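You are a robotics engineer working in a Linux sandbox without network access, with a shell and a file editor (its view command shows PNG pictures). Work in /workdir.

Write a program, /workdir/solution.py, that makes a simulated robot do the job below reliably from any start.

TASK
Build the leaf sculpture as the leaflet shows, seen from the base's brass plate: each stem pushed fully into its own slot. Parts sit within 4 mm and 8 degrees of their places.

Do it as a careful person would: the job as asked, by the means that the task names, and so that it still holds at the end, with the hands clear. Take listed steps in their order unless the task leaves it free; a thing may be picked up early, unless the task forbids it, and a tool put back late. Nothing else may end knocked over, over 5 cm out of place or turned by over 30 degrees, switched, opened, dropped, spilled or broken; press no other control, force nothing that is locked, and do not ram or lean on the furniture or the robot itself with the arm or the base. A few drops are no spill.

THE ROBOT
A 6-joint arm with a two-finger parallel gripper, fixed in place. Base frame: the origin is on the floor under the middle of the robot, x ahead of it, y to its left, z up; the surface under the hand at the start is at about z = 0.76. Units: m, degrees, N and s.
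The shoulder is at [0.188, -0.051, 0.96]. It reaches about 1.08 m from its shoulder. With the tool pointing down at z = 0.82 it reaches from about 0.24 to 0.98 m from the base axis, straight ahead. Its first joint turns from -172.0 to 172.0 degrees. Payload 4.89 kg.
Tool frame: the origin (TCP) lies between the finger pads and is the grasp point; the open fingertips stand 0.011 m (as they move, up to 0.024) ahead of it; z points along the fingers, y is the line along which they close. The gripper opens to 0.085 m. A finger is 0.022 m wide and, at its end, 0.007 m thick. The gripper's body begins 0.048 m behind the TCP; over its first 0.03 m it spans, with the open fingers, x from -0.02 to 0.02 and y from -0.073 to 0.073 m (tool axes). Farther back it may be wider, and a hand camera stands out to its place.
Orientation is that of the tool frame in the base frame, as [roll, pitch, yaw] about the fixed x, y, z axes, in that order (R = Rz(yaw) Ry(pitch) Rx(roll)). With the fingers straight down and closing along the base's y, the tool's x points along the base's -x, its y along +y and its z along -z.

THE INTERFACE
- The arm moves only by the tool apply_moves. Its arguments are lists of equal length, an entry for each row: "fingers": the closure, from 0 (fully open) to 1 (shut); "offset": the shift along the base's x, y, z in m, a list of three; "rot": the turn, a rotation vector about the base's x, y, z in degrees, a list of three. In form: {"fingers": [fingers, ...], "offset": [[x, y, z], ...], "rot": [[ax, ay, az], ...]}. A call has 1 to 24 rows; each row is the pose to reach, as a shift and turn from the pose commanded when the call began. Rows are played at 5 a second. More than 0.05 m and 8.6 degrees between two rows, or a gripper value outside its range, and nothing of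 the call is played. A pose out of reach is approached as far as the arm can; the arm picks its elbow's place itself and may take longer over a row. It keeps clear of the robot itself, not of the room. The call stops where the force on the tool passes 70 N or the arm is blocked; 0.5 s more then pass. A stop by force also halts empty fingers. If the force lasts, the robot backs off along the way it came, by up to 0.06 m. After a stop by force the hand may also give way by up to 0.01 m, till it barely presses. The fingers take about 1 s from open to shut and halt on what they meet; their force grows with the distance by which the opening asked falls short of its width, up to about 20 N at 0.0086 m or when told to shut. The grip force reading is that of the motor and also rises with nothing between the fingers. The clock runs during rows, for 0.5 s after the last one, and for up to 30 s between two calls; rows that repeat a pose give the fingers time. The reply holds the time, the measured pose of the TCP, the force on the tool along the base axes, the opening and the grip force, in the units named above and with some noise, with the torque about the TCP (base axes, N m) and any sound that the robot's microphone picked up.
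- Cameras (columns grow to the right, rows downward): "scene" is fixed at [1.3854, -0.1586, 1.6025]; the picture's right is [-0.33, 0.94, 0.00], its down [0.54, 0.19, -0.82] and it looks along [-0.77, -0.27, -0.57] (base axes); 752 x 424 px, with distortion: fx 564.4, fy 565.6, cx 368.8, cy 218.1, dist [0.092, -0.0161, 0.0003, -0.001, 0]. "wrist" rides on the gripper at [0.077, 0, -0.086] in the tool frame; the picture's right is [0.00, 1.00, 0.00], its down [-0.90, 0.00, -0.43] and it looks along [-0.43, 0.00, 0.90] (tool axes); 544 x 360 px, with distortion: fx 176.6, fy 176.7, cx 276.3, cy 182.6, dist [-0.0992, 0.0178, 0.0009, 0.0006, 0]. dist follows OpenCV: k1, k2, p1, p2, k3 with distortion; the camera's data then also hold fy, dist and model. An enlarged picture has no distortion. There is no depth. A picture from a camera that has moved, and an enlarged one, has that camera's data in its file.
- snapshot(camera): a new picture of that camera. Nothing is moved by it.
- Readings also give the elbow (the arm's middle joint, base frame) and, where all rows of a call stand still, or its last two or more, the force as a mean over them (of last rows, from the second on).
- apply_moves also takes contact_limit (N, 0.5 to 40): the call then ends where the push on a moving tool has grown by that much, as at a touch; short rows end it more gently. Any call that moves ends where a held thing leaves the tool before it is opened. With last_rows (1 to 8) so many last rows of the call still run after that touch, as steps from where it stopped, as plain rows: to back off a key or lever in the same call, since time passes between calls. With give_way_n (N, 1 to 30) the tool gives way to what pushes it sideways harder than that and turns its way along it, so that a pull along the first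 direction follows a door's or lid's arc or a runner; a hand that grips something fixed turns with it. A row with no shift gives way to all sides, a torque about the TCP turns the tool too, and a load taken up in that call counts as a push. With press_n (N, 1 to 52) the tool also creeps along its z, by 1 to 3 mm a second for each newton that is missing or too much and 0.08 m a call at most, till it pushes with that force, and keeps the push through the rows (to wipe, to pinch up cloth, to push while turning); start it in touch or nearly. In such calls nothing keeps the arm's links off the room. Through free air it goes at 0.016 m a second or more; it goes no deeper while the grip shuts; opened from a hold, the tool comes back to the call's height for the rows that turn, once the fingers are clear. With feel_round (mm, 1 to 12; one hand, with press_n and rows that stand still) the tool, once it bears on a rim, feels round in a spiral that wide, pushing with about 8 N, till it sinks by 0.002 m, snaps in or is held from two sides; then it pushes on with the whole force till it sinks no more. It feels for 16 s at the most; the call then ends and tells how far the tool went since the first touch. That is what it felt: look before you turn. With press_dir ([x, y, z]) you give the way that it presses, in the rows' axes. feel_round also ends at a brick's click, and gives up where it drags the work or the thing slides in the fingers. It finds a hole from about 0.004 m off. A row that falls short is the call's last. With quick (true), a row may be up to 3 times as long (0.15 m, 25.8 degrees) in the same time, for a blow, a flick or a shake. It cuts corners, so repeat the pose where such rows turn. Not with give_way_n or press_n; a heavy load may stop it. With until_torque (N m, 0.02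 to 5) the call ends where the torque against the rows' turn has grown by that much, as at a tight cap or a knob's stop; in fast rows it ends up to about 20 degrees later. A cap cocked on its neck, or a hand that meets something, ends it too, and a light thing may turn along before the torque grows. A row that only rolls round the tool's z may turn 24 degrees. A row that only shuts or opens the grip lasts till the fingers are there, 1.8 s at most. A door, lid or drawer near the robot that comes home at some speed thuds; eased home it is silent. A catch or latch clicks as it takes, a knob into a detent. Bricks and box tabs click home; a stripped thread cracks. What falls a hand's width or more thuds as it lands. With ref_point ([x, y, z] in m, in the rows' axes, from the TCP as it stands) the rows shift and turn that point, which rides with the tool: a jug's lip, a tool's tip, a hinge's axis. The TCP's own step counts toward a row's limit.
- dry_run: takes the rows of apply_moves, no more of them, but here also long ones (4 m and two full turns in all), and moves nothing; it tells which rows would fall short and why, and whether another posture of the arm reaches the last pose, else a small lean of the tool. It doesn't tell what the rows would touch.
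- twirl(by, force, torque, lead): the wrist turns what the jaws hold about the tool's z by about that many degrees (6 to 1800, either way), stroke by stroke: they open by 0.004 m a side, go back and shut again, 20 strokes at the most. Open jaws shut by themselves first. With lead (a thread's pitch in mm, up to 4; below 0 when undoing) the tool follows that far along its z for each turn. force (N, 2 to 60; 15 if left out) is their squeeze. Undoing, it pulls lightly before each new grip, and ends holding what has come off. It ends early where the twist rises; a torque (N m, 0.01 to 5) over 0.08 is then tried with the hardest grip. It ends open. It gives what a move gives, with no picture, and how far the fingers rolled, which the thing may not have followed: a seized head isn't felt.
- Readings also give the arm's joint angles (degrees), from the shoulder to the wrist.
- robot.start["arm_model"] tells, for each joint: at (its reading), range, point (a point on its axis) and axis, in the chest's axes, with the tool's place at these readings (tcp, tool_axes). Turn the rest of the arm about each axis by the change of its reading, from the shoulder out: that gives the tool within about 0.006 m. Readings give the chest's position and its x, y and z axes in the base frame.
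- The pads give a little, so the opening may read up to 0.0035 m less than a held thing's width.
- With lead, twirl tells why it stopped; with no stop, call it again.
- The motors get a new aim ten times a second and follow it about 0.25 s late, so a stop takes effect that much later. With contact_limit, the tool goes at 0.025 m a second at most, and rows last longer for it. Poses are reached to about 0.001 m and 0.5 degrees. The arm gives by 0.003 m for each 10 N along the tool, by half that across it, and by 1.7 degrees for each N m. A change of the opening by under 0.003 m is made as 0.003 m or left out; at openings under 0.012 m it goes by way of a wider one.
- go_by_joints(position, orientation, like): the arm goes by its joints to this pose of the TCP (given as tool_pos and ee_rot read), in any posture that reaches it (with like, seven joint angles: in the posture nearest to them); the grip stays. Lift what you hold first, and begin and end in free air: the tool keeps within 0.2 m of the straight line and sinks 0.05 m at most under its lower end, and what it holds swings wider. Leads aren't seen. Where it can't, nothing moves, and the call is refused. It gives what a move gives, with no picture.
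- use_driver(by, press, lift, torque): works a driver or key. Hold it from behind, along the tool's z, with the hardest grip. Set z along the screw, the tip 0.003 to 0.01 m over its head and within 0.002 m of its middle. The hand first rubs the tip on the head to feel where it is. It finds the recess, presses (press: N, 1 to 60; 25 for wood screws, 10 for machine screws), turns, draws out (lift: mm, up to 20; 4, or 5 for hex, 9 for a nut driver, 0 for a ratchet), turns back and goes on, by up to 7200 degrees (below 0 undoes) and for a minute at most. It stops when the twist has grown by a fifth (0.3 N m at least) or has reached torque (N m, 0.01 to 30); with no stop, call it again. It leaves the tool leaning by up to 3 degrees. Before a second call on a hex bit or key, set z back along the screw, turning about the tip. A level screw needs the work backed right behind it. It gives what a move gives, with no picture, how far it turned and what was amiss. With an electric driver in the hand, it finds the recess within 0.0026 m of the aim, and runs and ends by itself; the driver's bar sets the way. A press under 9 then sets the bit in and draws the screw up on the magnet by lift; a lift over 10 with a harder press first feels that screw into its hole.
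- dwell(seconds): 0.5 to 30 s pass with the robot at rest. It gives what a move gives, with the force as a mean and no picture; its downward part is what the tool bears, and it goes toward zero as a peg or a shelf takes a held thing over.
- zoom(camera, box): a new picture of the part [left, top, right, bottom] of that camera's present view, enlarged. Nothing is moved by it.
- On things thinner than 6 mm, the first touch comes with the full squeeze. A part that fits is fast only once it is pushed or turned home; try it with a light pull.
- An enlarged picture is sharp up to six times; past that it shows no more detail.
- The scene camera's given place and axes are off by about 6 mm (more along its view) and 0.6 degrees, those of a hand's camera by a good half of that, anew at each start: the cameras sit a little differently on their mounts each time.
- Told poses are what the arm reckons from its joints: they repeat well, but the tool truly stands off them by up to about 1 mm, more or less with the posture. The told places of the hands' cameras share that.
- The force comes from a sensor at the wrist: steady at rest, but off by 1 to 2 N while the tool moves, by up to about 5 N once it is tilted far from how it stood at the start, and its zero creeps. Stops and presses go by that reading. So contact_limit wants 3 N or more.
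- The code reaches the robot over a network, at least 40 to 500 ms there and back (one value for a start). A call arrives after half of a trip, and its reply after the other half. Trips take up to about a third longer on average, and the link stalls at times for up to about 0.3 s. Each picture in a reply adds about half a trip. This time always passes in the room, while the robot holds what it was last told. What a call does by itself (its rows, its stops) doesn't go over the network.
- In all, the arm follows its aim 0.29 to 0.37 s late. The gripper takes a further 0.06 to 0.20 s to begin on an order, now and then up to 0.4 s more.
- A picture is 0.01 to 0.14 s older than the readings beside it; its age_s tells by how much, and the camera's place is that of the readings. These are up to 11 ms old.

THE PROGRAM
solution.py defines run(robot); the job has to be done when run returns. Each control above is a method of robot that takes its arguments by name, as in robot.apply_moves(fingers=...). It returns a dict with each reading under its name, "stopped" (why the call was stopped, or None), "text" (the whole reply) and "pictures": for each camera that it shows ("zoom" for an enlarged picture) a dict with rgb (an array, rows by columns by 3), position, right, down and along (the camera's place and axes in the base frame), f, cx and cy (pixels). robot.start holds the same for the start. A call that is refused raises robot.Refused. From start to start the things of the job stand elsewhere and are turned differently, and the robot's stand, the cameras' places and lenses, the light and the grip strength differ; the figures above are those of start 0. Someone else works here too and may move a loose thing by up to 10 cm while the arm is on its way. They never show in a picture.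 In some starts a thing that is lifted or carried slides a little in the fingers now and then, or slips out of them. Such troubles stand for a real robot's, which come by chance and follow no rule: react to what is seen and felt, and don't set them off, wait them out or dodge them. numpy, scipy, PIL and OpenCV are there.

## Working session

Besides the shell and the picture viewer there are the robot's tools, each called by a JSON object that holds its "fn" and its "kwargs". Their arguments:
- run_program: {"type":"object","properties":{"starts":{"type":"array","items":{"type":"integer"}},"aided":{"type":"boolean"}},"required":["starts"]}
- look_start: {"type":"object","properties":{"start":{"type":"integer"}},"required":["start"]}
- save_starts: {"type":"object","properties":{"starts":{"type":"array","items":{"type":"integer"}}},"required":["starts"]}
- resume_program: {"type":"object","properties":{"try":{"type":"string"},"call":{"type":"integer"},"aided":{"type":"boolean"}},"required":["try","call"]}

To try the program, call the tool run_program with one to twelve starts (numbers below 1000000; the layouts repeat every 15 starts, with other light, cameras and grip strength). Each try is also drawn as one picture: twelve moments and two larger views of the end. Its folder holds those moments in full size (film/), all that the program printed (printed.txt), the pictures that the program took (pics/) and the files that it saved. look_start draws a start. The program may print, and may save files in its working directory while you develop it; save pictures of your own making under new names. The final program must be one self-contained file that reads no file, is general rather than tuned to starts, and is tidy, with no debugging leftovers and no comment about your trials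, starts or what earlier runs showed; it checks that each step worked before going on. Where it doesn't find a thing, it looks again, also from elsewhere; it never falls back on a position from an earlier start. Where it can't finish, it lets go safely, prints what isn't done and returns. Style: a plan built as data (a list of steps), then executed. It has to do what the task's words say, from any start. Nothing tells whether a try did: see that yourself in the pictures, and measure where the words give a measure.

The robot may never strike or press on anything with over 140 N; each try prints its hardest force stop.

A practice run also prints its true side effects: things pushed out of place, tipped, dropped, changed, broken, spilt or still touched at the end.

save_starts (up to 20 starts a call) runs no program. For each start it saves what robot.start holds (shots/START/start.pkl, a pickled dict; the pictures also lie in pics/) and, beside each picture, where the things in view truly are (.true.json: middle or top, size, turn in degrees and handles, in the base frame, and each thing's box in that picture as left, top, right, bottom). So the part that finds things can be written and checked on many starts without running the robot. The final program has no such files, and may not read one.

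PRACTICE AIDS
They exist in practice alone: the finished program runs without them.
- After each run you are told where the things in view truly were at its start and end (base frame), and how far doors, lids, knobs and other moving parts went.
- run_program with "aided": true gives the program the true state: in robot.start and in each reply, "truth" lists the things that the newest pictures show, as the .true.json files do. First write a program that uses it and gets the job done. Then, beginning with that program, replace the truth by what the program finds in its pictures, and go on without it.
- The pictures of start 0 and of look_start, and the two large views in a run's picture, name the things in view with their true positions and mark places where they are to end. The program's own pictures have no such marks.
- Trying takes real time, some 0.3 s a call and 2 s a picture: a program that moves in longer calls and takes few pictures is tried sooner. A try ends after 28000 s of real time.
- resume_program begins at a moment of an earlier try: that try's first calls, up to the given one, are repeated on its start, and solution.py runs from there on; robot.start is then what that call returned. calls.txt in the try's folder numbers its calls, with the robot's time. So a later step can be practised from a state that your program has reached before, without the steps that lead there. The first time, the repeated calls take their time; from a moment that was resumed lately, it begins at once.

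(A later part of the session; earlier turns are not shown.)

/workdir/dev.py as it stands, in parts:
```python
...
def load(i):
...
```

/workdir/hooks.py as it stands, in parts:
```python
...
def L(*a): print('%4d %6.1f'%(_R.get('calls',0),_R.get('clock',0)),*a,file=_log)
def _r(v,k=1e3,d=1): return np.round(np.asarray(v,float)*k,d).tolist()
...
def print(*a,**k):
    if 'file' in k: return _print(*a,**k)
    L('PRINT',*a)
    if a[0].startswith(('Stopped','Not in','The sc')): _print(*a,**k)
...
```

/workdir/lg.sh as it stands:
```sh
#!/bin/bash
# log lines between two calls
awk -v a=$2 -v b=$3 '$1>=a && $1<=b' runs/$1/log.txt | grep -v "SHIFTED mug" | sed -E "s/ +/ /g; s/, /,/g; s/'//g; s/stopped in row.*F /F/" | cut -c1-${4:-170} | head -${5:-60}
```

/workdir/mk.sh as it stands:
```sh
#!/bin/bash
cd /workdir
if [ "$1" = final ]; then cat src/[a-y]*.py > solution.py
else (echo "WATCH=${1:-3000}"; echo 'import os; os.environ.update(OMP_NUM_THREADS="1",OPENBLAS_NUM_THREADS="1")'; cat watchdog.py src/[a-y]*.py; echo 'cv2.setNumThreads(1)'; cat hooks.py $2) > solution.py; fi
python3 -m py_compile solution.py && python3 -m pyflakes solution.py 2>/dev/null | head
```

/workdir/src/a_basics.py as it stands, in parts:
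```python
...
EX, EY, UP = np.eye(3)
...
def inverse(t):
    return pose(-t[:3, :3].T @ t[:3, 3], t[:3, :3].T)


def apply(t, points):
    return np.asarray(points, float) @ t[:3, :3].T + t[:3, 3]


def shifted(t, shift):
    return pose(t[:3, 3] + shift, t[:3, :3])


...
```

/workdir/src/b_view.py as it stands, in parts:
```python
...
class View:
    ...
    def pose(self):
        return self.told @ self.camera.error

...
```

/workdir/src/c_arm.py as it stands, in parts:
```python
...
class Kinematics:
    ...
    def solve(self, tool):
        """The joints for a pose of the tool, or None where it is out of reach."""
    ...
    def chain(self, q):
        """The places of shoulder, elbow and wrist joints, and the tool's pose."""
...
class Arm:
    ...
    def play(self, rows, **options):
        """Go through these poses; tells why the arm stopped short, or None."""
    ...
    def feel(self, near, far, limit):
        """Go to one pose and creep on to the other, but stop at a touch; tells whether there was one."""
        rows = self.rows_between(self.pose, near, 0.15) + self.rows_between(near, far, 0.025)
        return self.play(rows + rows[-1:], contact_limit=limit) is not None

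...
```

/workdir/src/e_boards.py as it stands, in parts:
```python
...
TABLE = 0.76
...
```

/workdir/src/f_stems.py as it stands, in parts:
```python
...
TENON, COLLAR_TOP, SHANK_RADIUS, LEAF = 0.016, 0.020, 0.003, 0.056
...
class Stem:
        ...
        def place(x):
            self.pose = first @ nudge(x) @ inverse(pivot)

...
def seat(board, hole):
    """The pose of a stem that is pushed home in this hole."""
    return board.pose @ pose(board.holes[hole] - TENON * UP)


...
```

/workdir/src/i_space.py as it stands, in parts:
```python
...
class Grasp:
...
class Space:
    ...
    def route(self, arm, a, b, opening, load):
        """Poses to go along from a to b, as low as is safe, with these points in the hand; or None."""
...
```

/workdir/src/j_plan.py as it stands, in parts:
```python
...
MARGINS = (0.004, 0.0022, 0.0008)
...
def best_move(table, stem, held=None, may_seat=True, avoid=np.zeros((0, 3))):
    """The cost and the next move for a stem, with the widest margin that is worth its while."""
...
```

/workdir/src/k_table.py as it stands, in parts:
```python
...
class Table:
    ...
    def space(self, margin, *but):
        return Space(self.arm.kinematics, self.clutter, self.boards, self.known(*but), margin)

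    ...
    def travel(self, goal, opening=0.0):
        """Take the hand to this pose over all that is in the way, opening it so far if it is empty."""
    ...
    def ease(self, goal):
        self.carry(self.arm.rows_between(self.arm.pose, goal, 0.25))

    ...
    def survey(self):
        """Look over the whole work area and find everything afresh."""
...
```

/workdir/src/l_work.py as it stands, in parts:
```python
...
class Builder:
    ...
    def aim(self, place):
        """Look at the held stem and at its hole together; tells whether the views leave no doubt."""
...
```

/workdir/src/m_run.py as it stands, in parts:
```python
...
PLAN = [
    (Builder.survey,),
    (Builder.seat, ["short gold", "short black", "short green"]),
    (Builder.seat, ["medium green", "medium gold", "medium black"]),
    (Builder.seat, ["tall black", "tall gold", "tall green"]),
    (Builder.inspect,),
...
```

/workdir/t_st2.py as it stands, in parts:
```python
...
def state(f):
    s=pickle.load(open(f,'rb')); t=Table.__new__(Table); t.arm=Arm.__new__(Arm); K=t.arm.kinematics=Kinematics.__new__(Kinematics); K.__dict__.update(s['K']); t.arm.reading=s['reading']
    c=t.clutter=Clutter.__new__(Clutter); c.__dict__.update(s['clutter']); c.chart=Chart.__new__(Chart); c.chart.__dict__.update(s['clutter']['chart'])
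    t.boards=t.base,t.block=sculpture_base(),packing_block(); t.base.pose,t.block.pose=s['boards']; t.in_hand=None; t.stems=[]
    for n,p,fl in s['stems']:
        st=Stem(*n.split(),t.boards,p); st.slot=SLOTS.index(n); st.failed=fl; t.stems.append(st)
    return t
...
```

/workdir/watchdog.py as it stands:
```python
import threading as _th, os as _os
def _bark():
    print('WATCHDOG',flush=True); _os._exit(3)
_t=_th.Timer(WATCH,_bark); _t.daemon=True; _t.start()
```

View /workdir/v/a.png

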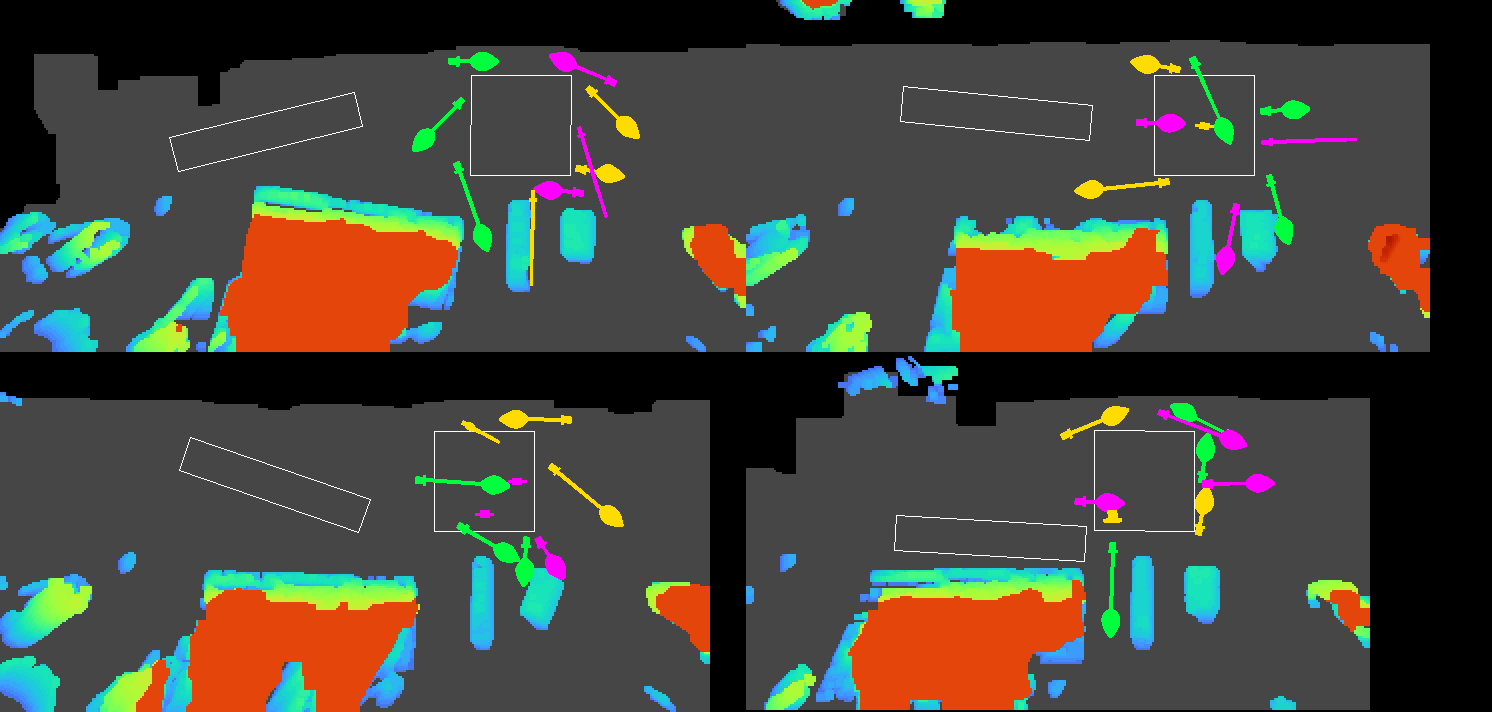

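```bash
cd /workdir && cat > x_round.py <<'E'
_ins=Builder.insert
def _exp(self,place):
    arm, table, stem = self.arm, self.table, self.table.in_hand
    def over(height, aside=(0, 0)): return place.pose @ pose([*aside, TENON + height]) @ self.grasp.tool
    def depth(): return TENON - (inverse(place.pose) @ arm.pose @ inverse(self.grasp.tool))[2, 3]
    table.travel(over(0.025)); self.aim(place)
    for aside in np.array([(2,0),(0,2),(-3,0),(0,-3),(-2,-2)])*.001:
        table.ease(over(.006)); self.aim(place); table.ease(over(.004,aside))
        t=arm.feel(over(0.003, aside), over(-0.003, aside), 4.0); d0=depth()
        s=arm.play([arm.pose]*2,press_n=9.0,press_dir=[0,0,-1],feel_round=4.0)
        L('ROUND',stem.name,self.grasp.key,_r(aside),t,'d0',_r(d0),'d',_r(depth()),'off',_r((inverse(place.pose) @ arm.pose @ inverse(self.grasp.tool))[:2,3]),'F',arm.reading['ft_force'],s,'|',' / '.join(l for l in arm.reading['text'].split('\n') if 'fe' in l or 'touch' in l)[:200])
        stem.pose = arm.pose @ inverse(self.grasp.tool)
        table.ease(shifted(arm.pose,(max(depth(),0)+.008)*UP))
    return _ins(self,place)
Builder.insert=_exp
PLAN[1:]=[(Builder.seat,['short green']),(Builder.seat,['medium green']),(Builder.seat,['tall green'])]
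E
./mk.sh 1500 x_round.py
```

```text
(no output)
```

{"fn": "run_program", "kwargs": {"starts": [45,49], "aided": true}}

```text
start 45: the program did not end by itself; ended at 1452 s after 864 calls; force stops 2, the hardest at 70 N; side effects: leaf medium green is still touched; picture: runs/024_start45/film.png
truly, at the start (base frame, m): sculpture base middle [0.026, -0.546, 0.776], turned 14.0 degrees; short gold leaf stem middle [0.693, -0.625, 0.765], turned 80.0 degrees; short green leaf stem middle [0.44, -0.404, 0.765], turned 90.0 degrees; short black leaf stem middle [0.611, -0.663, 0.765], turned -95.0 degrees; medium gold leaf stem middle [0.719, -0.506, 0.765], turned -135.0 degrees; medium green leaf stem middle [0.369, -0.531, 0.765], turned 136.0 degrees; medium black leaf stem middle [0.658, -0.42, 0.765], turned -113.0 degrees; tall gold leaf stem middle [0.558, -0.757, 0.774], turned 89.0 degrees; tall green leaf stem middle [0.438, -0.695, 0.765], turned 20.0 degrees; tall black leaf stem middle [0.678, -0.625, 0.774], turned 107.0 degrees; leaf packing block middle [0.535, -0.532, 0.772], turned 180.0 degrees
truly, at the end (base frame, m): sculpture base middle [0.027, -0.544, 0.776], turned 14.0 degrees; short gold leaf stem middle [0.693, -0.625, 0.765], turned 80.0 degrees; short green leaf stem middle [0.14, -0.502, 0.826], turned -165.0 degrees; short black leaf stem middle [0.611, -0.663, 0.765], turned -95.0 degrees; medium gold leaf stem middle [0.719, -0.506, 0.765], turned -135.0 degrees; medium green leaf stem middle [-0.039, -0.572, 0.858], turned 15.0 degrees; medium black leaf stem middle [0.658, -0.42, 0.765], turned -113.0 degrees; tall gold leaf stem middle [0.558, -0.757, 0.774], turned 89.0 degrees; tall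 green leaf stem middle [0.438, -0.695, 0.765], turned 20.0 degrees; tall black leaf stem middle [0.678, -0.625, 0.774], turned 107.0 degrees; right table drawer middle [-0.15, -0.56, 0.65], slid to 0.0 (shut 0.0, open 0.33); teaspoon middle [-0.19, -0.74, 0.767], turned 80.0 degrees; sculpture leaflet middle [0.198, -0.78, 0.893], turned 171.0 degrees; mug middle [-0.31, -0.75, 0.807], turned 150.0 degrees; milk jug middle [-0.18, -0.94, 0.81], turned -180.0 degrees; tumbler middle [-0.03, -0.97, 0.806], turned 180.0 degrees
truly, parts that move: remote power key slides from 0 (shut) to 2 (open) mm: -0 at the start, -0 to -0 on the way, -0 at the end; remote louder key slides from 0 (shut) to 2 (open) mm: -0 at the start, -0 to -0 on the way, -0 at the end; remote channel key slides from 0 (shut) to 2 (open) mm: -0 at the start, -0 to -0 on the way, -0 at the end; remote mute key slides from 0 (shut) to 2 (open) mm: -0 at the start, -0 to -0 on the way, -0 at the end; remote quieter key slides from 0 (shut) to 2 (open) mm: -0 at the start, -0 to -0 on the way, -0 at the end; spray trigger turns from 0 (shut) to 20 (open) degrees: -0 at the start, -0 to -0 on the way, -0 at the end; left table drawer slides from 0 (shut) to 330 (open) mm: 0 at the start, 0 to 0 on the way, 0 at the end; right table drawer slides from 0 (shut) to 330 (open) mm: 0 at the start, 0 to 0 on the way, 0 at the end

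start 49: the program ran to its end; ended at 1229 s after 752 calls; force stops 2, the hardest at 70 N; side effects: none; picture: runs/024_start49/film.png
truly, at the start (base frame, m): sculpture base middle [0.269, -0.406, 0.776], turned 174.0 degrees; short gold leaf stem middle [0.588, -0.312, 0.765], turned -100.0 degrees; short green leaf stem middle [0.847, -0.4, 0.765], turned 93.0 degrees; short black leaf stem middle [0.599, -0.427, 0.787], turned 89.0 degrees; medium gold leaf stem middle [0.685, -0.432, 0.84], turned 174.0 degrees; medium green leaf stem middle [0.834, -0.6, 0.765], turned 16.0 degrees; medium black leaf stem middle [0.736, -0.658, 0.765], turned 168.0 degrees; tall gold leaf stem middle [0.521, -0.553, 0.765], turned -84.0 degrees; tall green leaf stem middle [0.699, -0.381, 0.787], turned -156.0 degrees; tall black leaf stem middle [0.895, -0.462, 0.774], turned -178.0 degrees; leaf packing block middle [0.685, -0.432, 0.772], turned 180.0 degrees
truly, at the end (base frame, m): sculpture base middle [0.269, -0.406, 0.776], turned 174.0 degrees; short gold leaf stem middle [0.588, -0.312, 0.765], turned -100.0 degrees; short green leaf stem middle [0.149, -0.406, 0.826], turned 174.0 degrees; short black leaf stem middle [0.6, -0.427, 0.787], turned 89.0 degrees; medium gold leaf stem middle [0.686, -0.433, 0.84], turned 174.0 degrees; medium green leaf stem middle [0.35, -0.403, 0.848], turned -6.0 degrees; medium black leaf stem middle [0.736, -0.658, 0.765], turned 168.0 degrees; tall gold leaf stem middle [0.521, -0.553, 0.765], turned -84.0 degrees; tall green leaf stem middle [0.228, -0.414, 0.871], turned -6.0 degrees; tall black leaf stem middle [0.895, -0.462, 0.774], turned -178.0 degrees
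truly, parts that move: remote power key slides from 0 (shut) to 2 (open) mm: -0 at the start, -0 to -0 on the way, -0 at the end; remote louder key slides from 0 (shut) to 2 (open) mm: -0 at the start, -0 to -0 on the way, -0 at the end; remote channel key slides from 0 (shut) to 2 (open) mm: -0 at the start, -0 to -0 on the way, -0 at the end; remote mute key slides from 0 (shut) to 2 (open) mm: -0 at the start, -0 to -0 on the way, -0 at the end; remote quieter key slides from 0 (shut) to 2 (open) mm: -0 at the start, -0 to -0 on the way, -0 at the end; spray trigger turns from 0 (shut) to 20 (open) degrees: -0 at the start, -0 to -0 on the way, -0 at the end; left table drawer slides from 0 (shut) to 330 (open) mm: 0 at the start, 0 to 0 on the way, 0 at the end; right table drawer slides from 0 (shut) to 330 (open) mm: 0 at the start, 0 to 0 on the way, 0 at the end
Not in their slots: the short gold, tall black, tall gold, short black, medium gold, medium black stems.
```

```bash
cd /workdir && for s in 45 49; do grep -E "ROUND|PRINT|F \[.*[0-9][0-9]\." runs/024_start$s/log.txt | sed -E "s/ +/ /g; s/, /,/g; s/'//g" | cut -c1-230 | head -20; echo; done
```

```text
 122 142.1 ROUND short green (shank,1,4,55,1) [2.0,0.0] False d0 2.6 d 16.9 off [1.2,-0.1] F [5.4,-10.0,8.9] None | the tool went since the first touch: [-0.0023,0.0009,-0.0019]
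 130 157.3 ROUND short green (shank,1,4,55,1) [0.0,2.0] True d0 -0.6 d 15.8 off [0.4,-1.0] F [-0.9,-0.2,2.4] stopped in row 2: it sank and bears again,or is held from two sides; the commanded pose is now the measured one | the too
 138 175.6 ROUND short green (shank,1,4,55,1) [-3.0,0.0] True d0 -0.4 d 8.7 off [0.9,3.1] F [-0.6,-1.2,1.8] stopped in row 2: it sank and bears again,or is held from two sides; the commanded pose is now the measured one | the tool
 146 200.5 ROUND short green (shank,1,4,55,1) [0.0,-3.0] True d0 -0.7 d 1.9 off [-3.3,-4.3] F [-0.3,-0.3,7.9] None | the tool went since the first touch: [-0.0036,-0.0012,-0.0024]
 154 214.2 ROUND short green (shank,1,4,55,1) [-2.0,-2.0] True d0 -0.8 d 15.2 off [0.6,-0.4] F [-0.8,0.5,1.1] stopped in row 2: it sank and bears again,or is held from two sides; the commanded pose is now the measured one | the to
 159 217.6 PRINT short green stem: held so,the stem cant be put into its hole
 220 321.2 ROUND short green (shank,1,2,45,1) [2.0,0.0] True d0 -0.4 d 16.3 off [0.1,1.8] F [1.2,0.8,-0.9] stopped in row 2: it sank and bears again,or is held from two sides; the commanded pose is now the measured one | the tool 
 228 346.9 ROUND short green (shank,1,2,45,1) [0.0,2.0] False d0 2.7 d 18.0 off [-0.1,1.9] F [-0.8,4.9,6.5] None | the tool went since the first touch: [0.001,0.0003,-0.0026]
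 235 359.9 ROUND short green (shank,1,2,45,1) [-3.0,0.0] True d0 0.1 d 16.0 off [-0.7,0.6] F [1.4,0.1,0.5] stopped in row 2: it sank and bears again,or is held from two sides; the commanded pose is now the measured one | the tool 
 243 372.6 ROUND short green (shank,1,2,45,1) [0.0,-3.0] True d0 0.3 d 15.9 off [0.1,-1.0] F [1.2,0.2,0.5] stopped in row 2: it sank and bears again,or is held from two sides; the commanded pose is now the measured one | the tool 
 251 398.2 ROUND short green (shank,1,2,45,1) [-2.0,-2.0] True d0 1.5 d 15.7 off [-0.6,-1.3] F [1.8,1.5,5.0] None | the tool went since the first touch: [-0.0001,0.0,0.0]
 256 401.7 PRINT short green stem: held so,the stem cant be put into its hole
 284 458.9 ROUND short green (shank,1,2,45,-1) [2.0,0.0] True d0 0.9 d 18.7 off [-0.0,0.2] F [1.0,0.9,0.4] stopped in row 2: it sank and bears again,or is held from two sides; the commanded pose is now the measured one | the tool 
 291 475.9 ROUND short green (shank,1,2,45,-1) [0.0,2.0] True d0 1.2 d 6.5 off [0.7,-1.0] F [1.6,0.9,1.0] stopped in row 2: it sank and bears again,or is held from two sides; the commanded pose is now the measured one | the tool w
 298 491.4 ROUND short green (shank,1,2,45,-1) [-3.0,0.0] True d0 -0.1 d 14.8 off [-1.8,-2.4] F [0.5,1.1,0.9] stopped in row 2: it sank and bears again,or is held from two sides; the commanded pose is now the measured one | the to
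 305 504.1 ROUND short green (shank,1,2,45,-1) [0.0,-3.0] True d0 0.3 d 16.1 off [0.6,-1.4] F [0.6,0.3,0.7] stopped in row 2: it sank and bears again,or is held from two sides; the commanded pose is now the measured one | the tool
 312 516.3 ROUND short green (shank,1,2,45,-1) [-2.0,-2.0] True d0 -0.1 d 15.4 off [-4.0,0.4] F [0.5,0.9,1.2] stopped in row 2: it sank and bears again,or is held from two sides; the commanded pose is now the measured one | the to
 316 519.8 PRINT short green stem: held so,the stem cant be put into its hole
 457 698.8 ROUND short green (shank,1,2,45,1) [2.0,0.0] True d0 -0.5 d 17.9 off [-1.3,-1.8] F [1.9,0.4,0.0] stopped in row 2: it sank and bears again,or is held from two sides; the commanded pose is now the measured one | the tool
 465 710.7 ROUND short green (shank,1,2,45,1) [0.0,2.0] True d0 -0.5 d 16.0 off [-0.3,-0.1] F [1.4,0.2,0.4] stopped in row 2: it sank and bears again,or is held from two sides; the commanded pose is now the measured one | the tool

 136 155.3 ROUND short green (shank,1,2,45,-1) [2.0,0.0] True d0 -0.1 d 13.6 off [0.5,-1.5] F [-1.0,2.1,-2.7] stopped in row 2: it sank and bears again,or is held from two sides; the commanded pose is now the measured one | the to
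 143 179.0 ROUND short green (shank,1,2,45,-1) [0.0,2.0] True d0 -0.5 d 4.1 off [-1.9,-2.0] F [3.5,-3.8,5.3] None | the tool went since the first touch: [-0.0025,-0.0043,-0.0044]
 150 193.8 ROUND short green (shank,1,2,45,-1) [-3.0,0.0] True d0 -0.4 d 15.5 off [-0.3,-0.5] F [-0.3,1.2,-0.4] stopped in row 2: it sank and bears again,or is held from two sides; the commanded pose is now the measured one | the 
 157 206.2 ROUND short green (shank,1,2,45,-1) [0.0,-3.0] True d0 -0.4 d 15.7 off [-0.3,0.0] F [-0.6,1.1,-0.3] stopped in row 2: it sank and bears again,or is held from two sides; the commanded pose is now the measured one | the t
 164 218.8 ROUND short green (shank,1,2,45,-1) [-2.0,-2.0] True d0 -0.1 d 15.8 off [-0.8,-0.3] F [-0.7,1.4,-0.6] stopped in row 2: it sank and bears again,or is held from two sides; the commanded pose is now the measured one | the
 168 222.2 PRINT short green stem: held so,the stem cant be put into its hole
 170 230.0 PRINT short green stem: stopped in row 3: the force on the tool passed its limit at 70 N (the readings are from after the stop); the commanded pose is now the measured one
 171 233.6 PRINT short green stem: stopped in row 8: the force on the tool passed its limit at 70 N (the readings are from after the stop); the commanded pose is now the measured one
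 199 278.4 ROUND short green (shank,1,2,45,1) [2.0,0.0] True d0 -1.3 d 15.2 off [0.0,-0.7] F [0.0,-0.8,3.7] stopped in row 2: it sank and bears again,or is held from two sides; the commanded pose is now the measured one | the tool
 207 289.9 ROUND short green (shank,1,2,45,1) [0.0,2.0] True d0 -1.1 d 15.3 off [0.4,1.4] F [1.1,-1.4,4.4] stopped in row 2: it sank and bears again,or is held from two sides; the commanded pose is now the measured one | the tool 
 215 303.4 ROUND short green (shank,1,2,45,1) [-3.0,0.0] True d0 -0.7 d 15.6 off [0.4,1.8] F [0.5,-0.5,4.2] stopped in row 2: it sank and bears again,or is held from two sides; the commanded pose is now the measured one | the tool
 223 317.2 ROUND short green (shank,1,2,45,1) [0.0,-3.0] True d0 -0.8 d 15.7 off [-0.0,-0.1] F [1.1,-0.5,3.9] stopped in row 2: it sank and bears again,or is held from two sides; the commanded pose is now the measured one | the to
 231 330.4 ROUND short green (shank,1,2,45,1) [-2.0,-2.0] True d0 -1.0 d 15.3 off [-1.6,-1.0] F [0.6,-1.0,4.4] stopped in row 2: it sank and bears again,or is held from two sides; the commanded pose is now the measured one | the t
 236 333.8 PRINT short green stem: held so,the stem cant be put into its hole
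 264 380.0 ROUND short green (shank,1,2,55,1) [2.0,0.0] True d0 -0.6 d 15.7 off [-0.7,-0.1] F [-0.1,-1.6,4.2] stopped in row 2: it sank and bears again,or is held from two sides; the commanded pose is now the measured one | the to
 272 394.2 ROUND short green (shank,1,2,55,1) [0.0,2.0] True d0 -0.4 d 15.8 off [-0.3,-0.2] F [0.5,-1.0,3.3] stopped in row 2: it sank and bears again,or is held from two sides; the commanded pose is now the measured one | the too
 280 406.1 ROUND short green (shank,1,2,55,1) [-3.0,0.0] True d0 -1.0 d 15.5 off [-1.0,0.3] F [0.4,-1.2,4.0] stopped in row 2: it sank and bears again,or is held from two sides; the commanded pose is now the measured one | the too
 288 423.8 ROUND short green (shank,1,2,55,1) [0.0,-3.0] True d0 -0.5 d 16.1 off [0.4,1.7] F [0.7,-1.5,5.3] stopped in row 2: it sank and bears again,or is held from two sides; the commanded pose is now the measured one | the tool
 296 436.1 ROUND short green (shank,1,2,55,1) [-2.0,-2.0] True d0 -0.3 d 16.0 off [-1.0,-0.1] F [0.3,-1.1,4.3] stopped in row 2: it sank and bears again,or is held from two sides; the commanded pose is now the measured one | the t
 301 439.5 PRINT short green stem: held so,the stem cant be put into its hole
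```

```bash
cd /workdir && ./lg.sh 024_start49 160 176 175 14; echo; grep -n "70 N" runs/024_start45/log.txt | cut -c1-100; grep -E "fit.*held" runs/024_start49/log.txt | head -16 | sed -E "s/ +/ /g; s/, /,/g; s/'//g" | cut -c1-150
```

```text
 161 208.9 reg 0.96 moved [0.0,-0.1] views [[-0.3,0.6,0.3],[0.3,-0.6,0.1]] err[0.5,-0.7] yaw 174.3/174.0
 161 208.9 fit short green held True q0.82/0.82 n2 views [0.63,0.79] foot [0.0,0.4,0.0] rot [1.4,-0.1,0.0] err[-0.2,-0.1,0.3] tilt 0/0
 163 212.4 stop F[-0.3,1.5,-0.7] w 0.006
 163 212.4 feel True short of far [-0.3,-0.5,3.1] low z 47.7 F [-0.3,1.5,-0.7]
 164 218.8 stop F[-0.7,1.4,-0.6] w 0.006
 164 218.8 ROUND short green (shank,1,2,45,-1) [-2.0,-2.0] True d0 -0.1 d 15.8 off [-0.8,-0.3] F [-0.7,1.4,-0.6] stopped in row 2: it sank and bears again,or is held from two 
 168 222.2 reg 0.97 moved [-0.0,0.0] views [[-0.2,0.6,0.3],[0.2,-0.6,0.1]] err[0.4,-0.7] yaw 174.3/174.0
 168 222.2 fit short green held True q0.81/0.81 n2 views [0.62,0.79] foot [0.0,1.0,0.4] rot [2.3,-0.1,0.1] err[-0.6,-0.1,0.4] tilt 1/1
 168 222.2 PRINT short green stem: held so,the stem cant be put into its hole
 170 230.0 stop F[4.4,1.6,3.6] w 0.006
 170 230.0 PRINT short green stem: stopped in row 3: the force on the tool passed its limit at 70 N (the readings are from after the stop); the commanded pose is now the measu
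 171 233.6 stop F[4.0,1.2,-0.3] w 0.006
 171 233.6 PRINT short green stem: stopped in row 8: the force on the tool passed its limit at 70 N (the readings are from after the stop); the commanded pose is now the measu
 173 237.3 stop F[2.1,3.5,4.6] w 0.006

301: 606  968.0    stop stopped in row 2: the force on the tool passed its limit at 70 N (the readi 
302: 606  968.0 ROUND short green ('shank', 1, 2, 55, 1) [-3.0, 0.0] True d0 -0.9 d 15.3 off [-1.5, 
303: 607  968.7    stop stopped in row 1: the force on the tool passed its limit at 70 N (the readi 
304: 607  968.7 PRINT short green stem: stopped in row 1: the force on the tool passed its limit at 
 108 101.7 fit short green held True q0.82/0.82 n2 views [0.86,0.55] foot [-0.5,-1.4,-0.0] rot [0.4,0.1,0.2] err[0.7,0.5,0.5] tilt 93/93
 126 135.2 fit short green held True q0.72/0.72 n2 views [0.29,0.81] foot [-0.2,-0.6,0.5] rot [-0.1,-0.2,0.1] err[-0.2,0.7,-0.1] tilt 93/93
 130 142.0 fit short green held True q0.87/0.87 n2 views [0.66,0.84] foot [-0.2,-0.5,0.9] rot [-0.1,-0.1,-1.2] err[0.2,-0.7,0.1] tilt 0/1
 133 143.9 fit short green held True q0.91/0.91 n2 views [0.76,0.86] foot [-0.1,-0.6,0.5] rot [-0.2,-0.1,-0.5] err[0.4,0.2,-0.0] tilt 0/0
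 140 157.8 fit short green held True q0.78/0.78 n2 views [0.49,0.78] foot [-0.5,1.1,2.8] rot [3.0,0.2,0.8] err[0.4,-0.8,0.4] tilt 3/3
 147 181.5 fit short green held True q0.10/0.79 n10 views [0.66,0.78] foot [-0.4,8.1,8.1] rot [18.3,-0.8,4.7] err[-0.4,-0.6,0.7] tilt 16/15
 154 196.6 fit short green held True q0.81/0.81 n2 views [0.63,0.78] foot [0.0,0.4,0.2] rot [1.3,-0.1,0.1] err[-0.5,-0.3,0.6] tilt 1/1
 161 208.9 fit short green held True q0.82/0.82 n2 views [0.63,0.79] foot [0.0,0.4,0.0] rot [1.4,-0.1,0.0] err[-0.2,-0.1,0.3] tilt 0/0
 168 222.2 fit short green held True q0.81/0.81 n2 views [0.62,0.79] foot [0.0,1.0,0.4] rot [2.3,-0.1,0.1] err[-0.6,-0.1,0.4] tilt 1/1
 188 261.6 fit short green held True q0.94/0.94 n2 views [0.67,0.83] foot [-0.6,0.0,0.3] rot [0.5,-0.0,1.1] err[0.9,0.4,0.7] tilt 93/93
 192 267.2 fit short green held True q0.94/0.94 n2 views [0.64,0.87] foot [-0.9,0.4,0.4] rot [0.1,0.3,0.7] err[0.7,0.2,0.9] tilt 0/0
 196 269.2 fit short green held True q0.92/0.92 n2 views [0.63,0.84] foot [-0.8,0.2,0.9] rot [0.2,0.2,0.4] err[0.5,0.7,0.7] tilt 0/0
 204 281.1 fit short green held True q0.93/0.93 n2 views [0.64,0.85] foot [-0.6,-0.0,0.9] rot [-0.2,0.0,0.8] err[0.3,-0.0,1.2] tilt 0/0
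 212 292.6 fit short green held True q0.92/0.92 n2 views [0.64,0.84] foot [-0.5,-0.9,1.1] rot [-1.6,0.1,1.8] err[-0.2,0.0,0.5] tilt 2/2
 220 306.2 fit short green held True q0.93/0.93 n2 views [0.63,0.86] foot [-0.7,-2.2,2.2] rot [-3.7,0.4,5.0] err[0.1,0.6,0.6] tilt 2/2
 228 319.9 fit short green held True q0.92/0.92 n2 views [0.6,0.86] foot [-0.3,-1.0,2.6] rot [-2.3,0.2,5.3] err[-0.1,0.5,0.2] tilt 2/1
```

```bash
cd /workdir && export OMP_NUM_THREADS=1 OPENBLAS_NUM_THREADS=1 && ./lg.sh 024_start49 173 186 150 8; ls runs/024_start49/film; cat > t_x.py <<'E'
exec(open('t_st2.py').read().split("if __name__")[0])
t=state(glob.glob('runs/024_start49/s0*survey.pkl')[0]); f=pickle.load(open('runs/024_start49/f0168_held.pkl','rb')); tool=f['views'][0]['hand'][0]
s=next(s for s in t.stems if s.name=='short green'); s.pose=f['after']; t.in_hand=s
g=Grasp(inverse(s.pose)@tool,.006,.005,0,('shank',1,2,45,-1)); K=t.arm.kinematics
for again in (True,False):
  c,m=best_move(t,s,g,again,seat(t.base,s.slot)[None,:3,3]); print(c,m.margin,m.place.board,m.place.pose[:3,3].round(3),m.place.pose[:3,2].round(2))
  T=m.place.pose@g.tool; goal=shifted(T,.025*UP); print('z',T[:3,2].round(2),'x',T[:3,0].round(2),K.solve(T).round())
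  for mm in MARGINS:
    r=t.space(mm).route(t.arm,tool,goal,.006,apply(inverse(tool),s.beads))
    if r: break
  print(mm,len(r))
  for k,p in enumerate(r):
    if k>=18: print(k,p[:3,3].round(3),K.solve(p).round(),(K.chain(K.solve(p))[0][3:,2]-TABLE).round(3))
  break
E
python3 t_x.py
```

```text
 173 237.3 stop F[2.1,3.5,4.6] w 0.006
 173 237.3 feel True short of far [0.5,-0.9,31.8] low z 30.1 F [2.1,3.5,4.6]
 175 240.4 grip 0.018 -> 0.018 0.0
 178 242.2 fit short green rest True q0.91/0.91 n1 views [0.79,0.87] foot [-1.8,0.7,-1.5] rot [0.8,1.1,-1.8] err[0.6,0.4,0.4] tilt 93/93
 178 242.2 MOVE short green (shank,1,2,45,1) m 0.004 -> hole [0.62,-0.367,0.768] cpu 2.6
 182 253.2 fit short green rest True q0.85/0.85 n1 views [0.87,0.78] foot [-0.1,-0.3,0.4] rot [-0.8,0.1,1.7] err[0.9,0.4,-0.0] tilt 93/93
 184 258.3 feel False short of far [-0.2,0.2,0.5] low z 1.2 F [2.9,2.3,1.9]
 185 259.9 grip 0.0 -> 0.006 37.0
00_0s.png
01_23s.png
02_86s.png
03_115s.png
04_194s.png
05_250s.png
06_353s.png
07_447s.png
08_652s.png
09_829s.png
10_1105s.png
11_1229s.pngTraceback (most recent call last):
  File "/workdir/t_x.py", line 6, in <module>
    c,m=best_move(t,s,g,again,seat(t.base,s.slot)[None,:3,3]); print(c,m.margin,m.place.board,m.place.pose[:3,3].round(3),m.place.pose[:3,2].round(2))
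                                                                       ^^^^^^^^
AttributeError: 'NoneType' object has no attribute 'margin'
```

```bash
cd /workdir && export OMP_NUM_THREADS=1 OPENBLAS_NUM_THREADS=1 && grep MOVE runs/024_start49/log.txt | head -3; ls runs/024_start49/f01[0-8]*; cat > t_x.py <<'E'
exec(open('t_st2.py').read().split("if __name__")[0])
t=state(glob.glob('runs/024_start49/s0*survey.pkl')[0]); LD=lambda n:pickle.load(open(glob.glob(f'runs/024_start49/f{n:04d}_*.pkl')[0],'rb'))
for fn in sorted(glob.glob('runs/024_start49/f01[1-7]*.pkl')):
    f=pickle.load(open(fn,'rb')); tool=f['views'][0]['hand'][0]; g=inverse(f['after'])@tool
    print(fn[-14:],f['after'][:3,3].round(3),'x',f['after'][:3,0].round(2),'| tool in stem',(g[:3,3]*1e3).round(1),'z',g[:3,2].round(2),'y',g[:3,1].round(2))
E
python3 t_x.py
```

```text
  97   58.2 MOVE short green ('collar', 1, 2, 0, 1) G m 0.004 -> lay [0.281, -0.522, 0.768] cpu 2.0
 116  118.3 MOVE short green ('shank', 1, 2, 45, -1)  m 0.004 -> SLOT [0.149, -0.406, 0.776] cpu 0.3
 178  242.2 MOVE short green ('shank', 1, 2, 45, 1)  m 0.004 -> hole [0.62, -0.367, 0.768] cpu 2.6
runs/024_start49/f0102_rest.pkl
runs/024_start49/f0108_held.pkl
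runs/024_start49/f0116_rest.pkl
runs/024_start49/f0120_rest.pkl
runs/024_start49/f0126_held.pkl
runs/024_start49/f0130_held.pkl
runs/024_start49/f0133_held.pkl
runs/024_start49/f0140_held.pkl
runs/024_start49/f0147_held.pkl
runs/024_start49/f0154_held.pkl
runs/024_start49/f0161_held.pkl
runs/024_start49/f0168_held.pkl
runs/024_start49/f0178_rest.pkl
runs/024_start49/f0182_rest.pkl
runs/024_start49/f0188_held.pkl
f0116_rest.pkl [ 0.281 -0.522  0.768] x [-0.01 -1.   -0.02] | tool in stem [ -2.  -64.2  17.1] z [ 0.03  1.   -0.  ] y [-1.    0.03 -0.  ]
f0120_rest.pkl [ 0.28  -0.523  0.767] x [-0.01 -1.   -0.03] | tool in stem [ -0.4 -51.4  76.6] z [ 0.    0.7  -0.72] y [ 1.   -0.01 -0.  ]
f0126_held.pkl [ 0.28  -0.523  0.807] x [-0.   -1.   -0.03] | tool in stem [  0.  -19.4  42.6] z [-0.    0.71 -0.71] y [ 1. -0. -0.]
f0130_held.pkl [ 0.149 -0.406  0.818] x [ 0.99 -0.12 -0.01] | tool in stem [  0.4 -19.4  42.2] z [-0.01  0.71 -0.71] y [ 1.    0.02 -0.  ]
f0133_held.pkl [ 0.149 -0.407  0.797] x [ 1.   -0.09  0.01] | tool in stem [ -0.  -19.4  42.6] z [-0.    0.71 -0.7 ] y [ 1.    0.01 -0.  ]
f0140_held.pkl [ 0.148 -0.405  0.8  ] x [ 1.   -0.08 -0.  ] | tool in stem [ -0.1 -18.8  41.4] z [ 0.01  0.67 -0.74] y [ 1.   -0.02  0.  ]
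f0147_held.pkl [ 0.149 -0.4    0.803] x [ 1.   -0.03  0.03] | tool in stem [ -1.1 -15.4  42.1] z [ 0.04  0.45 -0.89] y [ 1.   -0.09 -0.  ]
f0154_held.pkl [ 0.149 -0.406  0.798] x [ 1.   -0.1   0.01] | tool in stem [ -1.1 -14.9  42.2] z [ 0.04  0.43 -0.9 ] y [ 1.   -0.09 -0.  ]
f0161_held.pkl [ 0.149 -0.407  0.798] x [ 0.99 -0.1  -0.  ] | tool in stem [ -1.1 -14.8  42.4] z [ 0.04  0.43 -0.9 ] y [ 1.   -0.09  0.  ]
f0168_held.pkl [ 0.148 -0.406  0.818] x [ 1.   -0.1  -0.01] | tool in stem [ -1.1 -14.8  42.3] z [ 0.04  0.41 -0.91] y [ 1.   -0.09  0.  ]
f0178_rest.pkl [ 0.279 -0.52   0.768] x [-0.02 -1.    0.01] | tool in stem [ -0.9 -63.5  83. ] z [ 0.04  0.42 -0.91] y [ 1.   -0.05  0.02]
```

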